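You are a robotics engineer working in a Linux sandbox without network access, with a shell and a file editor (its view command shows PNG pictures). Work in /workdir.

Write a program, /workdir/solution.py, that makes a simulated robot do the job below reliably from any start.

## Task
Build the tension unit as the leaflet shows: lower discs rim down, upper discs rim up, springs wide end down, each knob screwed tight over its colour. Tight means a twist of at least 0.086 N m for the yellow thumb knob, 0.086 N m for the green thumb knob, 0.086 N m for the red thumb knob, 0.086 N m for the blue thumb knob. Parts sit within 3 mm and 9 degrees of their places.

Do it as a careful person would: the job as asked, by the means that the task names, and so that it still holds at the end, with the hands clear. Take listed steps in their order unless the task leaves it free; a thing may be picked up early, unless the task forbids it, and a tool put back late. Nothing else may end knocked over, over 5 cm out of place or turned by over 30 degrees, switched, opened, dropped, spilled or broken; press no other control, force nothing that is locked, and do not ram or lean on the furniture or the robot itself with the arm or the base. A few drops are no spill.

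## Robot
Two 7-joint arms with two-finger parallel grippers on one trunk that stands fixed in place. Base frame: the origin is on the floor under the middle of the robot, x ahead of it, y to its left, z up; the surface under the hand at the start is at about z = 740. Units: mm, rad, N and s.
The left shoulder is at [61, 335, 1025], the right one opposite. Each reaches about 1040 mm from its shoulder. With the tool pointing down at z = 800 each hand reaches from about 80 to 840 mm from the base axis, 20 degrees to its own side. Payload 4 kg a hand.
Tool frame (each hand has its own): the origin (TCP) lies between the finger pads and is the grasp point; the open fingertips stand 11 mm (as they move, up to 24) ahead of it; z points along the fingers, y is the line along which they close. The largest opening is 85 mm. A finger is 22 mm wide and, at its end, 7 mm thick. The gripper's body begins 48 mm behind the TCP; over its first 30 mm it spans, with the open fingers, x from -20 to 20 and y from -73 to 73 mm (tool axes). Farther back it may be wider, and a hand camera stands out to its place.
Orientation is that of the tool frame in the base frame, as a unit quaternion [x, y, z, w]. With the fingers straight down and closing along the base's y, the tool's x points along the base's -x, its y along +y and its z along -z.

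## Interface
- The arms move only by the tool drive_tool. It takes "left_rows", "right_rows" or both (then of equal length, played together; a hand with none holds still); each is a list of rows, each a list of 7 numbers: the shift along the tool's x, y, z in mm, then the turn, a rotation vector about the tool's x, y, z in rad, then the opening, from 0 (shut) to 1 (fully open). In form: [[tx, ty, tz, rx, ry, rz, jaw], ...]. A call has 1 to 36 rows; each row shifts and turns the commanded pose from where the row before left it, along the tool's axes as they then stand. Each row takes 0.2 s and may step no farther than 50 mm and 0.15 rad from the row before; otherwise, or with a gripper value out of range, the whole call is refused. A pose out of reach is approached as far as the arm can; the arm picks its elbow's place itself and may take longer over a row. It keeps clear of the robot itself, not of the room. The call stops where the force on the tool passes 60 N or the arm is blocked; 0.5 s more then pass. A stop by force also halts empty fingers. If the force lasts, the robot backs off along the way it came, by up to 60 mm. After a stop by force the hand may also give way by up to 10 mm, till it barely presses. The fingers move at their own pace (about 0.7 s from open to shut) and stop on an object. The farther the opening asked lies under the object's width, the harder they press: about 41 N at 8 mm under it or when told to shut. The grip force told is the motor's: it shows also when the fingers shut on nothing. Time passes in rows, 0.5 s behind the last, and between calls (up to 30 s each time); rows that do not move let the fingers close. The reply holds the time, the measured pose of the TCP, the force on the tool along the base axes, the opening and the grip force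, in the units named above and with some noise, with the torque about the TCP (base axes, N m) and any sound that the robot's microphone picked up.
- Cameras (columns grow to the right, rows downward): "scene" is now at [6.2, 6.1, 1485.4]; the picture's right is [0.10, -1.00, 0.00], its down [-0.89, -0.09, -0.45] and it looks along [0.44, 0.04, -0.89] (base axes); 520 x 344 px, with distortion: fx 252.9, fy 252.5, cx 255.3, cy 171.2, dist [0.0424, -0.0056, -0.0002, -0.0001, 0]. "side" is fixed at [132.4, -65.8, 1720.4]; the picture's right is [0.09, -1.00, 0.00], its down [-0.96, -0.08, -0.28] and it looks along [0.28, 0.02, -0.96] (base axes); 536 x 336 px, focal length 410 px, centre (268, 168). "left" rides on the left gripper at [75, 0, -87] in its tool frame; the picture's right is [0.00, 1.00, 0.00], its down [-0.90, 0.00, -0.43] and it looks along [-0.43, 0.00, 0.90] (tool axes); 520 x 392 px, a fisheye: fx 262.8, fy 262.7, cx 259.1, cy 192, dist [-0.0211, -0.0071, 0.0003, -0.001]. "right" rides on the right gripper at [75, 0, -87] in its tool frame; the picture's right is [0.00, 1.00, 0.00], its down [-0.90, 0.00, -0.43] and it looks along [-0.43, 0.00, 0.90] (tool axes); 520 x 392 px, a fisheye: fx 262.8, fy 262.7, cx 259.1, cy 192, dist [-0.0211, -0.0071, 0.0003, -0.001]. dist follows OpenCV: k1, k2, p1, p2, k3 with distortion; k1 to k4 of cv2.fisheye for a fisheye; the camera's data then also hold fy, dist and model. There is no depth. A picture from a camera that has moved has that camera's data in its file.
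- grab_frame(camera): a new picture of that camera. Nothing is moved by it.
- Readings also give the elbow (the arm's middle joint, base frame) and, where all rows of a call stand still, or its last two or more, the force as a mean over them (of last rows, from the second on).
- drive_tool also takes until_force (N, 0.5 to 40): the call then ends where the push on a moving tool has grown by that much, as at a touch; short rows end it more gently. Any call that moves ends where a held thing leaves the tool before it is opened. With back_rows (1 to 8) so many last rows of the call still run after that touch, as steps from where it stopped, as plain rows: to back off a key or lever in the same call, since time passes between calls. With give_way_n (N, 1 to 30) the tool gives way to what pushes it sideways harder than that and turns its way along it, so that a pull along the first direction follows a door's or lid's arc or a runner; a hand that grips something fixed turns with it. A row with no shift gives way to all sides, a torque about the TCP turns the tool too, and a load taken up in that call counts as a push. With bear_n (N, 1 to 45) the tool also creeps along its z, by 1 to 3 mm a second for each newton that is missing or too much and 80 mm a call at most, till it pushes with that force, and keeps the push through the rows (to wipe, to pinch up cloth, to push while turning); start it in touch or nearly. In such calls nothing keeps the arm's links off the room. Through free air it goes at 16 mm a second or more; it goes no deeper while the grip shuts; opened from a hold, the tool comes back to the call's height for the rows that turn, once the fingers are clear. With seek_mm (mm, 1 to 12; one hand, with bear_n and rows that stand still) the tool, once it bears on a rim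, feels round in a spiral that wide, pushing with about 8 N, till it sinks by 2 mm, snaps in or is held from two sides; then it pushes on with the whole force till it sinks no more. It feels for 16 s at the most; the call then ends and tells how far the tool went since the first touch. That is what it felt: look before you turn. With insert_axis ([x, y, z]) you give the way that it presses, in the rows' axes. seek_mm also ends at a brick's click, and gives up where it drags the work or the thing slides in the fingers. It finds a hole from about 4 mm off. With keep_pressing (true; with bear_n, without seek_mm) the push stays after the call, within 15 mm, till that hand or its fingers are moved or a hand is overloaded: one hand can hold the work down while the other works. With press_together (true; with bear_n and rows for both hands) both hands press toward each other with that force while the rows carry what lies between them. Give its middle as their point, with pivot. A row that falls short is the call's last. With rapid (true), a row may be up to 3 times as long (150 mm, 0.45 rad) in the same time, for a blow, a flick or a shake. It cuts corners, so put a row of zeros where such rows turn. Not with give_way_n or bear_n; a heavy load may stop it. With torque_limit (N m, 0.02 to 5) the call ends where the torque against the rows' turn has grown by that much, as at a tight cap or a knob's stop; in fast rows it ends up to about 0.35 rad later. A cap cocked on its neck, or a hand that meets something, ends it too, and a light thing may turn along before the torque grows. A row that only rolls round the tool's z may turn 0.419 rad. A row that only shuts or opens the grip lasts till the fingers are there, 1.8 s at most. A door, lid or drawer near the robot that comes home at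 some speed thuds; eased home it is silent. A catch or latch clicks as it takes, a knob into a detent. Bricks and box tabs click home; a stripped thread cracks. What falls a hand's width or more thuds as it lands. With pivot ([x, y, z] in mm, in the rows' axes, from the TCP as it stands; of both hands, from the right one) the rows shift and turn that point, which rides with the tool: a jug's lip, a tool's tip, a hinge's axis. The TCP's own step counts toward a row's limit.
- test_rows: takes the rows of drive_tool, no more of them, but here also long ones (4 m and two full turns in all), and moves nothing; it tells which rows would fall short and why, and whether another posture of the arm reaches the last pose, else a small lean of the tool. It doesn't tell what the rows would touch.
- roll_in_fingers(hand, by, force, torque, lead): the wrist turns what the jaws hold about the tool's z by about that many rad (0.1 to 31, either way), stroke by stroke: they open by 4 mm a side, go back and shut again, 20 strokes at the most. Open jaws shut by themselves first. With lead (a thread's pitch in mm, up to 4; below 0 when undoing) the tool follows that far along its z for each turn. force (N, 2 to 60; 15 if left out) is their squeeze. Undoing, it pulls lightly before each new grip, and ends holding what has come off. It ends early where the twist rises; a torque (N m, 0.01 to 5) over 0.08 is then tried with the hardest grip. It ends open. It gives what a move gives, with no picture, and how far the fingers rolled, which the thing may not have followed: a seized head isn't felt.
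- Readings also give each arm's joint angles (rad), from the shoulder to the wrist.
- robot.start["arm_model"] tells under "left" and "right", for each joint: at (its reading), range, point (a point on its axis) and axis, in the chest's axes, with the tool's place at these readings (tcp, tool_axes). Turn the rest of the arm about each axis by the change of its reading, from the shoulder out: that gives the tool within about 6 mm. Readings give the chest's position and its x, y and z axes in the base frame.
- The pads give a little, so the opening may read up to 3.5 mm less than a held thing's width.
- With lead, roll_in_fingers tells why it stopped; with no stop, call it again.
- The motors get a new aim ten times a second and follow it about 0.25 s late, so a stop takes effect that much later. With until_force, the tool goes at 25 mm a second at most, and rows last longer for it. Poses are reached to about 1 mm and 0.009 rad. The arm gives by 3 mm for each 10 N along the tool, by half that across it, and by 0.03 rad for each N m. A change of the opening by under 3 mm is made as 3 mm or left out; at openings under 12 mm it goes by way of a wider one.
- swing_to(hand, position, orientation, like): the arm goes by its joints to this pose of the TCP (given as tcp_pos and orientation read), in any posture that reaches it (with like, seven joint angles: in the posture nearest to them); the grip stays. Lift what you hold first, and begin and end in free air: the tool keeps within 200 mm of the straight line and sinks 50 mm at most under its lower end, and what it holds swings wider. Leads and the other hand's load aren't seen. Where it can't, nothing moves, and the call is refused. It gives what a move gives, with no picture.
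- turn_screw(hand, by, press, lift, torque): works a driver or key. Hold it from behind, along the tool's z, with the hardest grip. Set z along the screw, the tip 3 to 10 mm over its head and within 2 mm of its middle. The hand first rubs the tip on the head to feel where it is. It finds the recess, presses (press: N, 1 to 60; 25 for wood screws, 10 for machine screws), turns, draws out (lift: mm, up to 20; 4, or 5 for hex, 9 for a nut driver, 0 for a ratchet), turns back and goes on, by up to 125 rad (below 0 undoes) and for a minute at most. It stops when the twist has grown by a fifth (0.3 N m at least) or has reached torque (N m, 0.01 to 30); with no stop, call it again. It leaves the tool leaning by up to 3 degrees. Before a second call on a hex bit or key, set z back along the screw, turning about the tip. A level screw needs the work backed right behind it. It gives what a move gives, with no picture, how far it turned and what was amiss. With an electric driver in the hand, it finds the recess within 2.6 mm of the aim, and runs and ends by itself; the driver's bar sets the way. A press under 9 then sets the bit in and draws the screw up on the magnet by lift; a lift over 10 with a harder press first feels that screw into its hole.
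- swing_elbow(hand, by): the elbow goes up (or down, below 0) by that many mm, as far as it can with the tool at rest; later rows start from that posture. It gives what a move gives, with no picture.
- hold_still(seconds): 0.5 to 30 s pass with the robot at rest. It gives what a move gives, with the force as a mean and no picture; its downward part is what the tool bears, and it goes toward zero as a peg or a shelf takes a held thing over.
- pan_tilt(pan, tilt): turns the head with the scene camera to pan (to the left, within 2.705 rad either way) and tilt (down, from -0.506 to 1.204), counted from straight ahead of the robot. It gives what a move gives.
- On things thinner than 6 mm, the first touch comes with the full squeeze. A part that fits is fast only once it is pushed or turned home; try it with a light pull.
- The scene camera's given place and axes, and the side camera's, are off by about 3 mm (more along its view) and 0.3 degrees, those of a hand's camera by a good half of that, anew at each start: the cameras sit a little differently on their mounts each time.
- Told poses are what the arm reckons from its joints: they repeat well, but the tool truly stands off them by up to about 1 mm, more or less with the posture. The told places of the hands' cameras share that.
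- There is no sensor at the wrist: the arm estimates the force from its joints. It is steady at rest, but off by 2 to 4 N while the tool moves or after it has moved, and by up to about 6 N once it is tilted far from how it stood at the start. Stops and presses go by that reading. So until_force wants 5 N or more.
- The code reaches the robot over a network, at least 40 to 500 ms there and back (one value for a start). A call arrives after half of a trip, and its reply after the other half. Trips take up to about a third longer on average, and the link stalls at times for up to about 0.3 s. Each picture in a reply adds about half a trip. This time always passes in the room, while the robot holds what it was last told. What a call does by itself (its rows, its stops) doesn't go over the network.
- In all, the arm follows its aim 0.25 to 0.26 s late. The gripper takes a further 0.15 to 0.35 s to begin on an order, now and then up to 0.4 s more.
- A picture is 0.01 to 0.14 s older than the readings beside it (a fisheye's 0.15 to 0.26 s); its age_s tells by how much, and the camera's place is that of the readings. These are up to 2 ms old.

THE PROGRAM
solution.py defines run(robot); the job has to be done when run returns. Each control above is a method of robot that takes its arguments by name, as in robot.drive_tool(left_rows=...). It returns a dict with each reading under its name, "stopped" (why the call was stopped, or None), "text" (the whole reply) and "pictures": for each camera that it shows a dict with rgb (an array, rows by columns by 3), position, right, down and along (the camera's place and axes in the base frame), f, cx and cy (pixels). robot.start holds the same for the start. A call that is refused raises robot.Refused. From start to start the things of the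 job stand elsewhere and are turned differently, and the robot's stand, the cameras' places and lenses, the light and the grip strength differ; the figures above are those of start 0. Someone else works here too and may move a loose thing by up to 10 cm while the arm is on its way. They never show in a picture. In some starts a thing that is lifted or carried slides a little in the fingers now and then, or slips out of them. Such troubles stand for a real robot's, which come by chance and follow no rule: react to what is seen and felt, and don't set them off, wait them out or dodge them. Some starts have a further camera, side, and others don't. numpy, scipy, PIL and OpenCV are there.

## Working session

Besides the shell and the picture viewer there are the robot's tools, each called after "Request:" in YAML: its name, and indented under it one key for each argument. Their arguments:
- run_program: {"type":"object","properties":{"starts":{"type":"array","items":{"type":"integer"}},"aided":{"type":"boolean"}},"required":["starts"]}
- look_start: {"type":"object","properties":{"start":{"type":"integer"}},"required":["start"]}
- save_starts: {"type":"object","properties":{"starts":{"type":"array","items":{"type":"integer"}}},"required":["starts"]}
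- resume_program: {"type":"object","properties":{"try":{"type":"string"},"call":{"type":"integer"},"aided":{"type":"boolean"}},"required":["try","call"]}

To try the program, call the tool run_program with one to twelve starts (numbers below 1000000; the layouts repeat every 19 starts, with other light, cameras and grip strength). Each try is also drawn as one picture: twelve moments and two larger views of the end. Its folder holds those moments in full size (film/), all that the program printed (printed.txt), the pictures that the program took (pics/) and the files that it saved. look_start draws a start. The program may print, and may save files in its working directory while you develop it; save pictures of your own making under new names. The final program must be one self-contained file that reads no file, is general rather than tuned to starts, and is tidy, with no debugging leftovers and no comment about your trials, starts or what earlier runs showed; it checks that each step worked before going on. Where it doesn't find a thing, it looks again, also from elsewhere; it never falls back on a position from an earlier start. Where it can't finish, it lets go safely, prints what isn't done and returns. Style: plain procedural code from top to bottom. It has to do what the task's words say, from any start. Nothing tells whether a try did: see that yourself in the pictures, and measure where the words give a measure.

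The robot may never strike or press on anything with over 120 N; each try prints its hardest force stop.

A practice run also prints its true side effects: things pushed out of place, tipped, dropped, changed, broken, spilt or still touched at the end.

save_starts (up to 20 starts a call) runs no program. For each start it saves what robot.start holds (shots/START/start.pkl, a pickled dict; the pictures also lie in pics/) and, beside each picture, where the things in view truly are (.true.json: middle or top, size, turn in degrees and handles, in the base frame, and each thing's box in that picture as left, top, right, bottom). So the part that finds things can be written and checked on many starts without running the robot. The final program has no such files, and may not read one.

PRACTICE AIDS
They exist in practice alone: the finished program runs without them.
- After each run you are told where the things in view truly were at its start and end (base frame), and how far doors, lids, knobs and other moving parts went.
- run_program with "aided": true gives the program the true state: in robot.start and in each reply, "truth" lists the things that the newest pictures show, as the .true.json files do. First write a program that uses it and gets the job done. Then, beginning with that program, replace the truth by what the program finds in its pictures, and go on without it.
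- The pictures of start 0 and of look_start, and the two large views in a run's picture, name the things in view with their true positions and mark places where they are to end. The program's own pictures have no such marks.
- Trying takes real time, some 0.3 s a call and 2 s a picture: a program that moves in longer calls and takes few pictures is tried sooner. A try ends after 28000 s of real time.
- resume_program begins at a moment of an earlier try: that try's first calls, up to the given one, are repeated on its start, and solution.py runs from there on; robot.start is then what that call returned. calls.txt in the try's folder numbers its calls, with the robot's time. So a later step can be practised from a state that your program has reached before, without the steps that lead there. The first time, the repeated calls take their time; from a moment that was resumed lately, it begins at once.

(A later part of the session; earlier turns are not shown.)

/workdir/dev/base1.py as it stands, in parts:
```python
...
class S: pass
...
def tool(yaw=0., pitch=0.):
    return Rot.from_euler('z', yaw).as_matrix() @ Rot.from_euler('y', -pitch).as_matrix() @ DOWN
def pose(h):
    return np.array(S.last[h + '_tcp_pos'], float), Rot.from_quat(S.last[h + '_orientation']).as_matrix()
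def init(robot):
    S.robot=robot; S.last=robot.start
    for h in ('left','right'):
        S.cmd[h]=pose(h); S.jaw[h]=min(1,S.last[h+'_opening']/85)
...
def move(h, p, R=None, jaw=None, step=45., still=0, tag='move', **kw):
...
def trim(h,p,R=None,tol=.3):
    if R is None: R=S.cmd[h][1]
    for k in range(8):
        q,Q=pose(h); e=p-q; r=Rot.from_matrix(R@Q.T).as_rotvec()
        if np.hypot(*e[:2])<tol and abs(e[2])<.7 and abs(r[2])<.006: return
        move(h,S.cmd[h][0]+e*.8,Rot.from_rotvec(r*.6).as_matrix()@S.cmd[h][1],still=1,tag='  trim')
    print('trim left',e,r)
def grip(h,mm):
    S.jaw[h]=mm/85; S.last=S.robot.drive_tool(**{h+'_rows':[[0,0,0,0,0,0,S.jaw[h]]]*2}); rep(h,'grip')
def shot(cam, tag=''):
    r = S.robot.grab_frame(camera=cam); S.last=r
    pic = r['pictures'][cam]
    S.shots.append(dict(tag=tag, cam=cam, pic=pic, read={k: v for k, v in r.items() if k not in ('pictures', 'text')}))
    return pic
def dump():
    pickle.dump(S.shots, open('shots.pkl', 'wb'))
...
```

Request:
resume_program:
  try: "runs/006_start0"
  call: 137
  aided: true

```text
start 0: the program ran to its end; ended at 430 s after 63 calls; force stops 0; side effects: tu knob1 is still touched; picture: runs/008_start0/film.png
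truly, at the start (base frame, mm): eyelet bar middle [335.0, 173.0, 750.0], turned -81.0 degrees; tension disc middle [406.0, 208.0, 758.0], turned 78.0 degrees; tension disc middle [416.0, 257.0, 761.0], turned 78.0 degrees; tension spring middle [392.0, -196.0, 757.0], turned -87.0 degrees; tension disc middle [457.0, 198.0, 758.0], turned 78.0 degrees; tension disc middle [467.0, 246.0, 761.0], turned 78.0 degrees; tension spring middle [444.0, -194.0, 757.0], turned -87.0 degrees; tension disc middle [508.0, 187.0, 758.0], turned 78.0 degrees; tension disc middle [518.0, 236.0, 761.0], turned 78.0 degrees; tension spring middle [496.0, -191.0, 757.0], turned -87.0 degrees; tension disc middle [559.0, 177.0, 758.0], turned 78.0 degrees; tension disc middle [569.0, 226.0, 761.0], turned 78.0 degrees; tension spring middle [548.0, -189.0, 757.0], turned -87.0 degrees; yellow thumb knob middle [498.0, -241.0, 757.0], turned -87.0 degrees; green thumb knob middle [440.0, -83.0, 749.0], turned -175.0 degrees; red thumb knob middle [595.0, -21.0, 749.0], turned -179.0 degrees
truly, at the end (base frame, mm): eyelet bar middle [585.0, -11.0, 746.0], turned -91.0 degrees; tension disc middle [517.0, 16.0, 775.0], turned 77.0 degrees; tension disc middle [517.0, 16.0, 780.0], turned 76.0 degrees; tension spring middle [517.0, 15.0, 788.0], turned -88.0 degrees; tension disc middle [457.0, 197.0, 758.0], turned 79.0 degrees; tension disc middle [466.0, 246.0, 761.0], turned 79.0 degrees; tension spring middle [444.0, -194.0, 757.0], turned -87.0 degrees; tension disc middle [508.0, 187.0, 758.0], turned 79.0 degrees; tension disc middle [517.0, 236.0, 761.0], turned 79.0 degrees; tension spring middle [496.0, -191.0, 757.0], turned -87.0 degrees; tension disc middle [559.0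, 177.0, 758.0], turned 79.0 degrees; tension disc middle [568.0, 226.0, 761.0], turned 79.0 degrees; tension spring middle [548.0, -189.0, 757.0], turned -87.0 degrees; yellow thumb knob middle [498.0, -241.0, 757.0], turned -87.0 degrees; green thumb knob middle [517.0, 16.0, 806.0], turned 115.0 degrees; red thumb knob middle [610.0, -21.0, 749.0], turned -176.0 degrees
0 23.6 [] [(-180.0, [797.0, 815.0])] -180.0
17 0.04 0.01 0.9 23.6 [] [(178.0, [797.0, 815.0])] 178.3
18 0.07 0.04 -0.6 23.6 [] [(177.0, [797.0, 815.0])] 176.6
19 0.1 0.02 0.1 23.6 [] [(175.0, [797.0, 815.0])] 174.6
20 0.13 0.09 1.3 23.6 [] [(173.0, [797.0, 815.0])] 173.1
21 0.16 0.06 2.1 23.6 [] [(171.0, [797.0, 815.0])] 171.4
22 0.19 0.06 -0.6 23.6 [] [(170.0, [797.0, 815.0])] 169.5
23 0.22 0.06 -1.0 23.6 [] [(168.0, [797.0, 815.0])] 168.0
24 0.25 0.14 1.1 23.6 [] [(166.0, [797.0, 815.0])] 165.9
25 0.28 0.06 0.5 23.6 [] [(165.0, [797.0, 815.0])] 164.5
26 0.31 -0.07 0.6 23.6 [] [(163.0, [797.0, 815.0])] 162.6
27 0.34 0.03 -0.2 23.6 [] [(161.0, [797.0, 815.0])] 161.0
28 0.37 0.11 -0.4 23.6 [] [(159.0, [797.0, 815.0])] 159.3
29 0.4 0.25 0.0 23.6 [] [(158.0, [797.0, 815.0])] 157.6
30 0.43 0.07 1.3 23.6 [] [(156.0, [797.0, 815.0])] 155.8
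31 0.46 0.24 0.6 23.6 [] [(155.0, [797.0, 815.0])] 154.4
32 0.49 0.19 2.5 23.6 [] [(153.0, [797.0, 815.0])] 152.4
33 0.52 0.2 0.5 23.6 [] [(151.0, [797.0, 815.0])] 150.8
34 0.55 0.2 -1.4 23.6 [] [(149.0, [797.0, 815.0])] 149.1
35 0.58 0.22 0.9 23.6 [] [(148.0, [797.0, 815.0])] 147.2
36 0.61 0.23 0.0 23.6 [] [(146.0, [797.0, 815.0])] 145.8
37 0.64 0.25 -0.3 23.6 [] [(145.0, [797.0, 815.0])] 144.0
38 0.67 0.18 -0.1 23.6 [] [(143.0, [797.0, 815.0])] 142.2
39 0.7 0.26 0.1 23.6 [] [(141.0, [797.0, 815.0])] 140.4
40 0.73 0.29 1.5 23.6 [] [(140.0, [797.0, 815.0])] 139.0
41 0.76 0.24 0.2 23.6 [] [(138.0, [797.0, 815.0])] 137.3
42 0.79 0.38 0.3 23.6 [] [(137.0, [797.0, 815.0])] 135.3
43 0.82 0.28 0.1 23.6 [] [(135.0, [797.0, 815.0])] 133.6
44 0.85 0.25 -0.4 23.6 [] [(134.0, [797.0, 815.0])] 132.3
45 0.88 0.31 -0.4 23.6 [] [(132.0, [797.0, 815.0])] 130.5
46 0.91 0.46 -0.1 23.6 [] [(131.0, [797.0, 815.0])] 128.7
47 0.94 0.36 1.1 23.6 [] [(129.0, [797.0, 815.0])] 127.1
48 0.97 0.36 0.5 23.6 [] [(128.0, [797.0, 815.0])] 125.3
49 1.0 0.21 1.1 23.6 [] [(126.0, [797.0, 815.0])] 123.6
50 1.03 0.36 3.9 23.6 [] [(125.0, [797.0, 815.0])] 122.0
51 1.06 0.45 3.3 23.9 [] [(124.0, [797.0, 815.0])] 120.3
52 1.09 0.49 5.2 23.9 [] [(122.0, [797.0, 815.0])] 118.7
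53 1.12 0.47 4.9 23.9 [] [(121.0, [797.0, 815.0])] 116.8
54 1.15 0.38 1.5 23.9 [] [(119.0, [797.0, 815.0])] 115.0
55 1.18 0.47 3.2 23.9 [] [(118.0, [797.0, 815.0])] 113.5
56 1.21 0.51 3.6 23.9 [] [(117.0, [797.0, 815.0])] 111.9
57 1.24 0.46 3.9 23.9 [] [(116.0, [797.0, 815.0])] 109.8
58 1.27 0.46 4.1 23.9 [] [(116.0, [797.0, 815.0])] 108.2
59 1.3 0.61 4.6 24.3 [] [(115.0, [797.0, 815.0])] 106.5
```

```bash
cd /workdir; for r in runs/00[3-8]*; do echo $r $(stat -c %y $r/solution.py | cut -c12-19) $(stat -c %y $r/film.png| cut -c12-19) $(stat -c %w $r | cut -c12-19); done; grep -n "" runs/005_start0/calls.txt | sed -n '10,16p;28,36p' | tr '\n' ';'
cat > dev/e6.py <<'E'
def pick(h,xy,ztip,yaw,op,cl,tag):
    p=np.array([*xy,ztip+24.])
    move(h,[*S.cmd[h][0][:2],860]); move(h,[*xy,860],tool(yaw),jaw=op/85)
    move(h,p+15*Z); move(h,p,step=10,still=1); trim(h,p,tol=.4); grip(h,cl)
    move(h,p+20*Z,step=10); move(h,[*xy,860],still=1)
def probe(h,xy,ztop,offs,tag):
    for o in offs:
        q=np.array(xy)+o
        move(h,[*S.cmd[h][0][:2],ztop+2.5],tag='  trim'); move(h,[*q,ztop+2.5],still=1,tag='  trim'); a=pose(h)[0]
        move(h,[*q,ztop-6],step=1.5,until_force=6,tag='  trim'); b=pose(h)[0]
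        print('PROBE',tag,o,'start',a[:2]-xy,'end',b-[*xy,ztop],'F',S.last[h+'_wrist_force'],'stop',bool(S.last['stopped']))
    move(h,[*S.cmd[h][0][:2],ztop+2.5],tag='  trim')
def put(h,xy,ztop,zend,op):
    p=np.array([*xy,ztop+2.5]); move(h,p); trim(h,p,tol=.35); shot(h,'over')
    move(h,[*xy,zend],step=3,until_force=6,tag='insert'); grip(h,op); move(h,[*xy,860],step=20)
def run(robot):
    init(robot)
    offs=[(0,0),(0,.8),(0,-.8),(0,1.3),(0,-1.3),(0,2),(0,-2),(.8,0),(-.8,0),(1.3,0),(-1.3,0),(2,0),(-2,0)]
    try:
        move('right',[400,-420,1050],tool())
        h='left'; c=np.array([517.62,-10.72]); post=lambda i:c+[0,52*(1.5-i)]
        pick(h,(335.1,172.6),742,np.radians(99.2),26,0,'bar')
        xy=c+[28.6,.4]; move(h,[*xy,860],tool(np.pi/2)); move(h,[*xy,812]); probe(h,xy,808,offs,'bar'); put(h,xy,808,793,20)
        pick(h,(406.2,208.2),750,0,36,0,'low')
        xy=post(1); move(h,[*xy,860]); zt=804-3-6+24; move(h,[*xy,zt+5]); probe(h,xy,zt,offs,'low'); put(h,xy,zt,769+24,34)
        pick(h,(416.3,257.1),753,0,36,0,'up')
        move(h,[*xy,860]); zt=804-6+24; move(h,[*xy,zt+5]); probe(h,xy,zt,offs,'up'); put(h,xy,zt,777+24,34)
        move(h,[400,400,1000],tool())
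        h='right'; c=np.array([517.08,-10]); xy=post(1)
        pick(h,(392,-196),749,0,28,0,'spring')
        move(h,[*xy,860]); zt=804+1+24; move(h,[*xy,zt+5]); probe(h,xy,zt,offs+[(0,3),(0,-3)],'spring'); put(h,xy,zt,783+24,24)
        pick(h,(440,-83),741.5,0,40,0,'knob')
        move(h,[*xy,860]); zt=804+1.5+24; move(h,[*xy,zt+5]); probe(h,xy,zt,offs+[(0,3),(0,-3)],'knob')
    finally: dump()
E
cat dev/base1.py dev/e6.py > solution.py
```

```text
runs/003_start0 07:50:30 00:00:00 07:50:30
runs/004_start0 07:54:29 00:00:00 07:54:29
runs/005_start0 08:01:40 00:00:00 08:01:40
runs/006_start0 08:06:30 00:00:00 08:06:30
runs/007_start0 08:14:42 00:00:00 08:14:42
runs/008_start0 08:22:17 00:00:00 08:22:17
10:10 15.0 s drive_tool;11:11 15.2 s grab_frame;12:12 17.5 s drive_tool;13:13 19.2 s drive_tool;14:14 19.4 s grab_frame;15:15 20.8 s drive_tool;16:16 20.9 s grab_frame;28:28 35.5 s grab_frame;29:29 36.9 s drive_tool;30:30 38.1 s drive_tool;31:31 38.3 s grab_frame;32:32 40.2 s drive_tool;33:33 41.7 s drive_tool;34:34 42.8 s drive_tool;35:35 43.0 s grab_frame;36:36 46.0 s drive_tool;
```

Request:
run_program:
  starts: [0]

```text
start 0: the program ran to its end; ended at 396 s after 309 calls; force stops 0; side effects: tu knob1 is still touched; picture: runs/009_start0/film.png
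truly, at the start (base frame, mm): eyelet bar middle [335.0, 173.0, 750.0], turned -81.0 degrees; tension disc middle [406.0, 208.0, 758.0], turned 78.0 degrees; tension disc middle [416.0, 257.0, 761.0], turned 78.0 degrees; tension spring middle [392.0, -196.0, 757.0], turned -87.0 degrees; tension disc middle [457.0, 198.0, 758.0], turned 78.0 degrees; tension disc middle [467.0, 246.0, 761.0], turned 78.0 degrees; tension spring middle [444.0, -194.0, 757.0], turned -87.0 degrees; tension disc middle [508.0, 187.0, 758.0], turned 78.0 degrees; tension disc middle [518.0, 236.0, 761.0], turned 78.0 degrees; tension spring middle [496.0, -191.0, 757.0], turned -87.0 degrees; tension disc middle [559.0, 177.0, 758.0], turned 78.0 degrees; tension disc middle [569.0, 226.0, 761.0], turned 78.0 degrees; tension spring middle [548.0, -189.0, 757.0], turned -87.0 degrees; yellow thumb knob middle [498.0, -241.0, 757.0], turned -87.0 degrees; green thumb knob middle [440.0, -83.0, 749.0], turned -175.0 degrees; red thumb knob middle [595.0, -21.0, 749.0], turned -179.0 degrees
truly, at the end (base frame, mm): eyelet bar middle [546.0, -10.0, 778.0], turned -90.0 degrees; tension disc middle [518.0, 16.0, 775.0], turned 73.0 degrees; tension disc middle [516.0, 16.0, 780.0], turned 70.0 degrees; tension spring middle [516.0, 16.0, 788.0], turned -86.0 degrees; tension disc middle [457.0, 198.0, 758.0], turned 78.0 degrees; tension disc middle [467.0, 247.0, 761.0], turned 78.0 degrees; tension spring middle [444.0, -194.0, 757.0], turned -87.0 degrees; tension disc middle [508.0, 187.0, 758.0], turned 78.0 degrees; tension disc middle [518.0, 236.0, 761.0], turned 78.0 degrees; tension spring middle [496.0, -191.0, 757.0], turned -87.0 degrees; tension disc middle [559.0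, 177.0, 758.0], turned 78.0 degrees; tension disc middle [569.0, 226.0, 761.0], turned 78.0 degrees; tension spring middle [548.0, -189.0, 757.0], turned -87.0 degrees; yellow thumb knob middle [498.0, -241.0, 757.0], turned -87.0 degrees; green thumb knob middle [516.0, 13.0, 816.0], turned 180.0 degrees; red thumb knob middle [595.0, -21.0, 749.0], turned -179.0 degrees
right [515.4  15.5 830.6] dcmd [ 0.32 -0.5  -1.4 ] [-0.01 -0.    2.  ] t 385.9 F [0.8, -1.1, -0.6] T [0.1, -0.02, 0.1] op 23.9 40.6 None []
  trim right [515.6  15.8 830.1] dcmd [ 0.52 -0.2   6.6 ] [-0.01 -0.    2.  ] t 387.6 F [0.3, -1.0, -0.1] T [0.08, -0.01, 0.02] op 23.9 41.0 stopped in row 5 (right hand): the force on the tool changed by as much as was asked; the commanded pose now lies on the row's line, as far along as the tool got ["stopped in row 5 (right hand): the force on the tool changed by as much as was asked; the commanded pose now lies on the row's line, as far along as the tool got"]
PROBE knob (-2, 0) start [-1.68 -0.5 ] end [-1.48 -0.2   0.6 ] F [0.3, -1.0, -0.1] stop True
  trim right [515.6  15.9 832.2] dcmd [0.  0.1 0.2] [0. 0. 0.] t 388.5 F [0.3, -2.5, 1.3] T [0.22, -0.01, 0.03] op 23.9 40.5 None []
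  trim right [517.4  18.5 831.7] dcmd [ 0.32 -0.5  -0.3 ] [ 0.01  0.   -2.  ] t 389.6 F [-1.4, -2.6, 0.3] T [0.34, -0.39, 0.02] op 23.9 40.7 None []
  trim right [517.   18.6 830. ] dcmd [-0.08 -0.4   6.5 ] [0. 0. 0.] t 391.4 F [-0.6, -2.5, 0.4] T [0.27, -0.15, 0.07] op 23.9 41.1 stopped in row 6 (right hand): the force on the tool changed by as much as was asked; the commanded pose now lies on the row's line, as far along as the tool got ["stopped in row 6 (right hand): the force on the tool changed by as much as was asked; the commanded pose now lies on the row's line, as far along as the tool got"]
PROBE knob (0, 3) start [0.32 2.5 ] end [-0.08  2.6   0.5 ] F [-0.6, -2.5, 0.4] stop True
  trim right [517.2  18.3 832.2] dcmd [ 0.2 -0.3  0.2] [0. 0. 0.] t 392.2 F [-0.8, -2.9, -0.7] T [0.35, -0.19, 0.03] op 23.9 40.7 None []
  trim right [516.5  13.  832.2] dcmd [-0.58  0.    0.2 ] [0. 0. 0.] t 393.3 F [-0.9, -2.9, -0.7] T [0.28, -0.17, 0.12] op 23.9 40.6 None []
  trim right [516.7  13.1 830.1] dcmd [-0.38  0.1   6.6 ] [0. 0. 0.] t 394.9 F [-0.7, -2.4, 2.0] T [0.25, 0.03, 0.08] op 23.9 41.0 stopped in row 5 (right hand): the force on the tool changed by as much as was asked; the commanded pose now lies on the row's line, as far along as the tool got ["stopped in row 5 (right hand): the force on the tool changed by as much as was asked; the commanded pose now lies on the row's line, as far along as the tool got"]
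PROBE knob (0, -3) start [-0.58 -3.  ] end [-0.38 -2.9   0.6 ] F [-0.7, -2.4, 2.0] stop True
  trim right [516.8  13.1 832. ] dcmd [0.1 0.  0. ] [0. 0. 0.] t 395.8 F [-1.5, -4.2, -0.4] T [0.5, -0.16, -0.04] op 23.9 40.7 None []
```

```bash
cd /workdir; grep -E "PROBE|insert" runs/009_start0/printed.txt | cut -c1-140
```

```text
PROBE bar (0, 0) start [-0.02 -0.08] end [-0.02  0.02 -5.9 ] F [1.9, -0.2, 0.2] stop False
PROBE bar (0, 0.8) start [-0.02  0.12] end [-0.12  0.62 -6.  ] F [1.3, 0.0, -1.6] stop False
PROBE bar (0, -0.8) start [ 0.58 -0.98] end [ 0.28 -0.28 -6.3 ] F [1.6, 3.2, -0.9] stop False
PROBE bar (0, 1.3) start [0.08 0.72] end [ 0.08  0.82 -5.7 ] F [1.8, 0.2, 1.1] stop False
PROBE bar (0, -1.3) start [ 0.18 -1.08] end [ 0.48 -1.58  0.1 ] F [1.7, -1.6, 1.2] stop True
PROBE bar (0, 2) start [-0.12  2.12] end [-0.42  0.92 -6.6 ] F [1.6, -2.3, 1.8] stop False
PROBE bar (0, -2) start [-0.12 -2.38] end [-0.02 -2.18  0.3 ] F [1.6, -0.1, 0.5] stop True
PROBE bar (0.8, 0) start [0.58 0.62] end [-0.22  0.32 -6.1 ] F [2.6, -0.5, -0.9] stop False
PROBE bar (-0.8, 0) start [-0.82  0.32] end [-0.82  0.42 -6.3 ] F [2.5, 1.4, 1.1] stop False
PROBE bar (1.3, 0) start [0.98 0.52] end [ 0.28  0.12 -6.3 ] F [0.1, 1.3, 0.5] stop False
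PROBE bar (-1.3, 0) start [-1.72  0.52] end [-0.92  0.42 -5.5 ] F [3.6, 0.0, 0.4] stop False
PROBE bar (2, 0) start [1.48 0.02] end [1.58 0.22 0.3 ] F [0.1, 1.2, 2.1] stop True
PROBE bar (-2, 0) start [-1.72 -0.08] end [-0.92  0.32 -5.3 ] F [5.1, 0.9, 2.0] stop False
insert left [546.4 -10.5 794. ] dcmd [ 0.18 -0.18  1.  ] [-2.27  0.   -3.67] t 80.5 F [0.7, 1.9, 2.1] T [-0.06, 0.1, 0.06] op 12.0 40.6 None
PROBE low (0, 0) start [0.48 0.02] end [ 0.18  0.32 -0.2 ] F [0.6, 0.7, 1.2] stop True
PROBE low (0, 0.8) start [0.08 0.32] end [ 0.18  0.82 -5.2 ] F [1.8, 0.6, 0.2] stop False
PROBE low (0, -0.8) start [ 0.08 -0.68] end [ 0.28 -0.68  0.6 ] F [2.1, 0.6, 0.7] stop True
PROBE low (0, 1.3) start [0.18 1.32] end [-0.12  1.32 -6.4 ] F [0.8, 1.3, -0.7] stop False
PROBE low (0, -1.3) start [ 0.08 -1.88] end [ 0.58 -1.88  0.6 ] F [2.2, -0.4, 0.7] stop True
PROBE low (0, 2) start [-0.42  2.12] end [-0.92  1.12 -5.6 ] F [1.7, -3.5, 1.3] stop False
PROBE low (0, -2) start [-0.42 -1.98] end [-0.82 -1.98  0.6 ] F [0.6, 0.2, 0.4] stop True
PROBE low (0.8, 0) start [1.28 0.92] end [ 0.38  0.72 -5.6 ] F [-0.2, -1.2, 0.9] stop False
PROBE low (-0.8, 0) start [-0.92  0.22] end [-0.92  0.42 -5.4 ] F [2.8, 2.1, 1.2] stop False
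PROBE low (1.3, 0) start [1.38 0.12] end [ 1.48 -0.08  0.7 ] F [2.4, -0.1, 0.2] stop True
PROBE low (-1.3, 0) start [-1.52  0.52] end [-0.92  0.62 -6.2 ] F [1.9, 0.4, 0.2] stop False
PROBE low (2, 0) start [2.18 0.32] end [2.18 0.02 0.8 ] F [1.3, -0.4, 0.8] stop True
PROBE low (-2, 0) start [-2.62  0.62] end [-2.52  0.52  0.7 ] F [1.1, 0.4, 0.8] stop True
insert left [517.7  16.1 793. ] dcmd [0.08 0.82 0.  ] [0. 0. 0.] t 155.2 F [3.4, 0.6, 1.7] T [0.02, 0.43, 0.11] op 24.3 41.0 None []
PROBE up (0, 0) start [0.38 0.22] end [ 0.28  0.42 -5.4 ] F [1.6, 0.9, 0.3] stop False
PROBE up (0, 0.8) start [0.18 1.62] end [ 0.28  1.02 -5.2 ] F [1.1, 0.1, -1.3] stop False
PROBE up (0, -0.8) start [ 0.38 -0.28] end [ 0.18  0.12 -5.5 ] F [2.4, 0.7, 2.0] stop False
PROBE up (0, 1.3) start [-0.22  2.02] end [ 0.08  1.32 -4.4 ] F [0.0, -4.1, 2.1] stop False
PROBE up (0, -1.3) start [ 0.08 -0.98] end [ 0.18 -0.98  0.6 ] F [4.1, 1.3, -0.2] stop True
PROBE up (0, 2) start [-0.02  2.22] end [0.08 2.02 0.8 ] F [3.0, 1.4, 0.8] stop True
PROBE up (0, -2) start [ 0.18 -2.08] end [-0.02 -2.18  0.7 ] F [2.0, 1.0, 1.2] stop True
PROBE up (0.8, 0) start [0.68 0.42] end [ 0.58  0.32 -0.2 ] F [0.9, -0.6, -0.6] stop True
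PROBE up (-0.8, 0) start [-0.42  0.32] end [-0.32  0.12 -5.9 ] F [1.9, 0.7, 0.0] stop False
PROBE up (1.3, 0) start [1.58 0.52] end [1.78 0.62 0.9 ] F [1.7, -0.4, 1.5] stop True
PROBE up (-1.3, 0) start [-1.12 -0.78] end [-1.02 -0.78  0.6 ] F [1.9, 0.4, 0.3] stop True
PROBE up (2, 0) start [1.48 0.22] end [1.58 0.12 0.6 ] F [1.4, 0.3, -1.2] stop True
PROBE up (-2, 0) start [-1.52  0.22] end [-1.72 -0.08  0.7 ] F [0.4, 0.6, 0.3] stop True
insert left [516.8  16.1 801.3] dcmd [-0.82  0.82  0.3 ] [0. 0. 0.] t 226.1 F [1.1, 0.7, 0.1] T [0.03, 0.17, 0.13] op 23.9 40.3 None []
PROBE spring (0, 0) start [ 0.22 -0.8 ] end [ 0.52 -1.   -5.7 ] F [0.8, -1.2, 1.5] stop False
PROBE spring (0, 0.8) start [ 0.12 -0.3 ] end [ 0.42 -0.2  -5.3 ] F [-0.8, -2.5, 0.9] stop False
PROBE spring (0, -0.8) start [-0.08 -1.1 ] end [-0.08 -1.6  -5.4 ] F [-0.9, -1.9, 2.2] stop False
PROBE spring (0, 1.3) start [-1.08  0.7 ] end [-0.78  0.8  -6.6 ] F [0.2, 0.4, 0.3] stop False
PROBE spring (0, -1.3) start [-0.38 -1.8 ] end [-0.48 -1.7  -6.  ] F [-1.3, -1.4, 0.2] stop False
PROBE spring (0, 2) start [-0.68  1.5 ] end [-0.18  1.6  -5.9 ] F [-1.5, -2.4, 1.5] stop False
PROBE spring (0, -2) start [-0.48 -2.4 ] end [-0.28 -1.8  -5.5 ] F [1.7, -2.4, 2.1] stop False
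PROBE spring (0.8, 0) start [-0.58 -0.4 ] end [ 0.32 -0.5  -5.7 ] F [0.0, -2.5, 0.7] stop False
PROBE spring (-0.8, 0) start [-1.08 -0.5 ] end [-1.98 -0.5  -5.  ] F [0.7, -3.4, 2.4] stop False
PROBE spring (1.3, 0) start [ 0.02 -0.4 ] end [ 0.42 -0.3  -5.4 ] F [2.5, -2.9, 0.4] stop False
PROBE spring (-1.3, 0) start [-2.58 -0.4 ] end [-2.38 -0.3  -5.  ] F [-0.1, -1.5, 2.3] stop False
PROBE spring (2, 0) start [ 0.52 -0.2 ] end [ 0.92 -0.4  -5.5 ] F [-0.4, -1.9, 2.4] stop False
PROBE spring (-2, 0) start [-3.48 -0.1 ] end [-2.98 -0.1  -4.3 ] F [2.7, 0.0, 2.4] stop False
PROBE spring (0, 3) start [-1.48  2.3 ] end [-1.18  2.3  -5.1 ] F [0.2, -3.6, 2.6] stop False
PROBE spring (0, -3) start [-1.48 -3.3 ] end [-1.58 -1.6  -4.3 ] F [-0.2, 0.7, 2.0] stop False
insert right [515.8  15.9 807.8] dcmd [-1.28 -0.1   0.8 ] [ 1.22 -0.    3.51] t 315.6 F [0.1, -0.5, 0.0] T [0.0, -0.02, 0.09] op 14.4 40.7 N
PROBE knob (0, 0) start [-1.98 -0.4 ] end [-0.58  0.2  -1.  ] F [-0.1, -2.0, 2.3] stop True
PROBE knob (0, 0.8) start [-0.48  0.7 ] end [-0.98  0.7  -1.1 ] F [-0.9, -1.1, 1.1] stop True
PROBE knob (0, -0.8) start [ 0.22 -1.6 ] end [-0.58 -0.3   1.3 ] F [-1.5, -2.1, 0.6] stop True
PROBE knob (0, 1.3) start [0.42 0.4 ] end [ 0.12  0.2  -0.8 ] F [-0.8, -1.4, 1.9] stop True
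PROBE knob (0, -1.3) start [ 0.42 -0.9 ] end [ 0.02 -0.3  -0.9 ] F [-0.2, -2.9, -0.3] stop True
PROBE knob (0, 2) start [0.42 1.  ] end [0.12 0.6  1.2 ] F [-0.1, -2.2, 0.0] stop True
PROBE knob (0, -2) start [ 0.12 -1.3 ] end [ 0.12 -0.3   1.3 ] F [-1.2, -1.2, 1.4] stop True
PROBE knob (0.8, 0) start [ 1.12 -1.2 ] end [ 0.62  0.   -0.9 ] F [-1.1, -3.3, 1.2] stop True
PROBE knob (-0.8, 0) start [-0.28 -1.  ] end [-0.18 -0.7   1.  ] F [0.6, -2.0, 0.8] stop True
PROBE knob (1.3, 0) start [0.82 0.1 ] end [ 0.32  0.   -0.8 ] F [-0.5, -2.6, 1.6] stop True
PROBE knob (-1.3, 0) start [-0.78 -0.6 ] end [-0.18 -0.2  -0.8 ] F [2.8, -2.7, 1.1] stop True
PROBE knob (2, 0) start [1.82 0.3 ] end [ 1.42  0.1  -1.2 ] F [-1.7, -3.3, 6.5] stop False
PROBE knob (-2, 0) start [-1.68 -0.5 ] end [-1.48 -0.2   0.6 ] F [0.3, -1.0, -0.1] stop True
PROBE knob (0, 3) start [0.32 2.5 ] end [-0.08  2.6   0.5 ] F [-0.6, -2.5, 0.4] stop True
PROBE knob (0, -3) start [-0.58 -3.  ] end [-0.38 -2.9   0.6 ] F [-0.7, -2.4, 2.0] stop True
```

```bash
cd /workdir; ls; ls dev runs v; cat dev/camt.py; cat dev/base1.py
```

```text
dev
pics
runs
shots
solution.py
start0
tr.py
v
dev:
base0.py
base1.py
bases.pkl
camt.py
e1.py
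e2.py
e3.py
e4.py
e5.py
e6.py
mont.py
t1.py
t2.py
t3.py
t4.py
t5.py
t6.py

runs:
002_start4
003_start0
004_start0
005_start0
006_start0
007_start0
008_start0
009_start0

v:
a.png
b.png
c.png
d.png
lay0.png
lay1.png
lay2.png
lay3.png
s0_left.png
s0_right.png
s0_scene.png
s0_side.png
import numpy as np, cv2, pickle
from scipy.spatial.transform import Rotation as Rot
def axes(p): 
    M=np.array([p['right'],p['down'],p['along']],float); u,_,vt=np.linalg.svd(M); return u@vt
def project(p,P):
    Q=(np.asarray(P,float)-p['position'])@axes(p).T
    d=np.array(p.get('dist',np.zeros(5)))
    if p.get('model')=='fisheye':
        r=np.hypot(Q[...,0],Q[...,1])+1e-9; t=np.arctan2(r,Q[...,2]); t2=t*t
        s=t*(1+t2*(d[0]+t2*(d[1]+t2*(d[2]+t2*d[3]))))/r
        x,y=Q[...,0]*s,Q[...,1]*s
    else:
        a,b=Q[...,0]/Q[...,2],Q[...,1]/Q[...,2]; r2=a*a+b*b
        k=1+r2*(d[0]+r2*(d[1]+r2*d[4]))
        x=a*k+2*d[2]*a*b+d[3]*(r2+2*a*a); y=b*k+d[2]*(r2+2*b*b)+2*d[3]*a*b
    return np.stack([p['cx']+p['f']*x,p['cy']+p.get('fy',p['f'])*y],-1)
def ray(p,uv):
    uv=np.asarray(uv,float); x=(uv[...,0]-p['cx'])/p['f']; y=(uv[...,1]-p['cy'])/p.get('fy',p['f'])
    d=p['dist']; r=np.hypot(x,y)+1e-12; t=r.copy()
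    for _ in range(8):
        t2=t*t; t=r/(1+t2*(d[0]+t2*(d[1]+t2*(d[2]+t2*d[3]))))
    return np.stack([np.sin(t)*x/r,np.sin(t)*y/r,np.cos(t)],-1)@axes(p)
def tri(obs):
    A=np.zeros((3,3));b=np.zeros(3)
    for p,uv in obs:
        d=ray(p,uv);M=np.eye(3)-np.outer(d,d);A+=M;b+=M@p['position']
    X=np.linalg.solve(A,b)
    return X,[np.round(project(p,X)-uv,1) for p,uv in obs]
def ortho(p,c,z,half,res=0.25):
    xs=np.arange(half[0],-half[0]-1e-6,-res)+c[0]; ys=np.arange(half[1],-half[1]-1e-6,-res)+c[1]
    X,Y=np.meshgrid(xs,ys,indexing='ij')
    uv=project(p,np.stack([X,Y,np.full_like(X,z)],-1)).astype(np.float32)
    return cv2.remap(np.ascontiguousarray(p['rgb'][...,::-1]),uv[...,0],uv[...,1],cv2.INTER_CUBIC)
def vert(p,c,half,zr,res=0.1):
    "vertical plane through c facing the camera"
    d=np.array(c[:2],float)-p['position'][:2]; d/=np.linalg.norm(d); e=np.array([d[1],-d[0]])
    s=np.arange(-half,half+1e-6,res); z=np.arange(zr[1],zr[0]-1e-6,-res)
    Z,Sx=np.meshgrid(z,s,indexing='ij')
    uv=project(p,np.stack([c[0]+Sx*e[0],c[1]+Sx*e[1],Z],-1)).astype(np.float32)
    return cv2.remap(np.ascontiguousarray(p['rgb'][...,::-1]),uv[...,0],uv[...,1],cv2.INTER_CUBIC)
def corr(p,x):
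    x=np.array(x,float)
    q=dict(p); A=axes(p); q['position']=p['position']+A.T@x[:3]; A2=Rot.from_rotvec(x[3:6]).as_matrix()@A
    q['right'],q['down'],q['along']=A2; return q
CAL0={'left':np.r_[-1.89,-.13,-.18,np.radians([.28,-.09,-.14])],'right':np.r_[-.09,2.87,-.51,np.radians([.07,-.16,-.29])]}
def grid(im,res,step,ox,oy,col=(0,255,255)):
    im=im.copy()
    for k in np.arange(-200,200,step):
        x=int(round(ox+k/res)); y=int(round(oy+k/res))
        cv2.line(im,(x,0),(x,8),col,1); cv2.line(im,(0,y),(8,y),col,1)
        for j in np.arange(-200,200,step):
            yy=int(round(oy+j/res))
            if 0<=x<im.shape[1] and 0<=yy<im.shape[0]: im[yy,x]=(255,0,255); im[max(0,yy-1):yy+2,x]=(255,0,255); im[yy,max(0,x-1):x+2]=(255,0,255)
    return im
import numpy as np, cv2, pickle, time
from scipy.spatial.transform import Rotation as Rot
np.set_printoptions(suppress=True,precision=2,linewidth=200)
DOWN = np.array([[-1., 0, 0], [0, 1, 0], [0, 0, -1]])
class S: pass
S.shots=[]; S.cmd={}; S.jaw={'left':1.,'right':1.}
def tool(yaw=0., pitch=0.):
    return Rot.from_euler('z', yaw).as_matrix() @ Rot.from_euler('y', -pitch).as_matrix() @ DOWN
def pose(h):
    return np.array(S.last[h + '_tcp_pos'], float), Rot.from_quat(S.last[h + '_orientation']).as_matrix()
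def init(robot):
    S.robot=robot; S.last=robot.start
    for h in ('left','right'):
        S.cmd[h]=pose(h); S.jaw[h]=min(1,S.last[h+'_opening']/85)
def rows_to(p0, R0, p, R, jaw, step=45., turn=0.14):
    rv = Rot.from_matrix(R0.T @ R).as_rotvec()
    n = max(1, int(np.ceil(max(np.linalg.norm(p - p0) / step, np.linalg.norm(rv) / turn))))
    rows = []
    for i in range(n):
        Ri = R0 @ Rot.from_rotvec(rv * i / n).as_matrix()
        rows.append([float(v) for v in (*(Ri.T @ (p - p0) / n), *(rv / n), jaw)])
    return rows
def rep(h,tag):
    L=S.last; p,R=pose(h)
    extra=[l for l in L['text'].split('\n') if not l.startswith(('t:','left','right','chest','head'))]
    print(tag,h,p,'dcmd',p-S.cmd[h][0],Rot.from_matrix(R @ S.cmd[h][1].T).as_rotvec()*1000,'t',L['t'],'F',L[h+'_wrist_force'],'T',L[h+'_ft_torque'],'op',L[h+'_opening'],L[h+'_grip_force'],L['stopped'],extra)
def move(h, p, R=None, jaw=None, step=45., still=0, tag='move', **kw):
    p0, R0 = S.cmd[h]; p=np.array(p,float)
    if R is None: R=R0
    if jaw is not None: S.jaw[h]=jaw
    rows = rows_to(p0, R0, p, R, S.jaw[h], step)+[[0,0,0,0,0,0,S.jaw[h]]]*still
    while rows:
        S.last = S.robot.drive_tool(**{h + '_rows': rows[:36]}, **kw)
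        rows = rows[36:]
    S.cmd[h]=(p,R); rep(h,tag)
    if S.last['stopped'] or np.linalg.norm(pose(h)[0]-p)>3: S.cmd[h]=pose(h)
    return S.last
def trim(h,p,R=None,tol=.3):
    if R is None: R=S.cmd[h][1]
    for k in range(8):
        q,Q=pose(h); e=p-q; r=Rot.from_matrix(R@Q.T).as_rotvec()
        if np.hypot(*e[:2])<tol and abs(e[2])<.7 and abs(r[2])<.006: return
        move(h,S.cmd[h][0]+e*.8,Rot.from_rotvec(r*.6).as_matrix()@S.cmd[h][1],still=1,tag='  trim')
    print('trim left',e,r)
def grip(h,mm):
    S.jaw[h]=mm/85; S.last=S.robot.drive_tool(**{h+'_rows':[[0,0,0,0,0,0,S.jaw[h]]]*2}); rep(h,'grip')
def shot(cam, tag=''):
    r = S.robot.grab_frame(camera=cam); S.last=r
    pic = r['pictures'][cam]
    S.shots.append(dict(tag=tag, cam=cam, pic=pic, read={k: v for k, v in r.items() if k not in ('pictures', 'text')}))
    return pic
def dump():
    pickle.dump(S.shots, open('shots.pkl', 'wb'))
def tr(name,near,r=20):
    for t in S.last.get('truth',[]):
        if name in t['name'] and np.hypot(t['centre'][0]-near[0],t['centre'][1]-near[1])<r: print('   TRUTH',t)
Z=np.array([0,0,1.])
```

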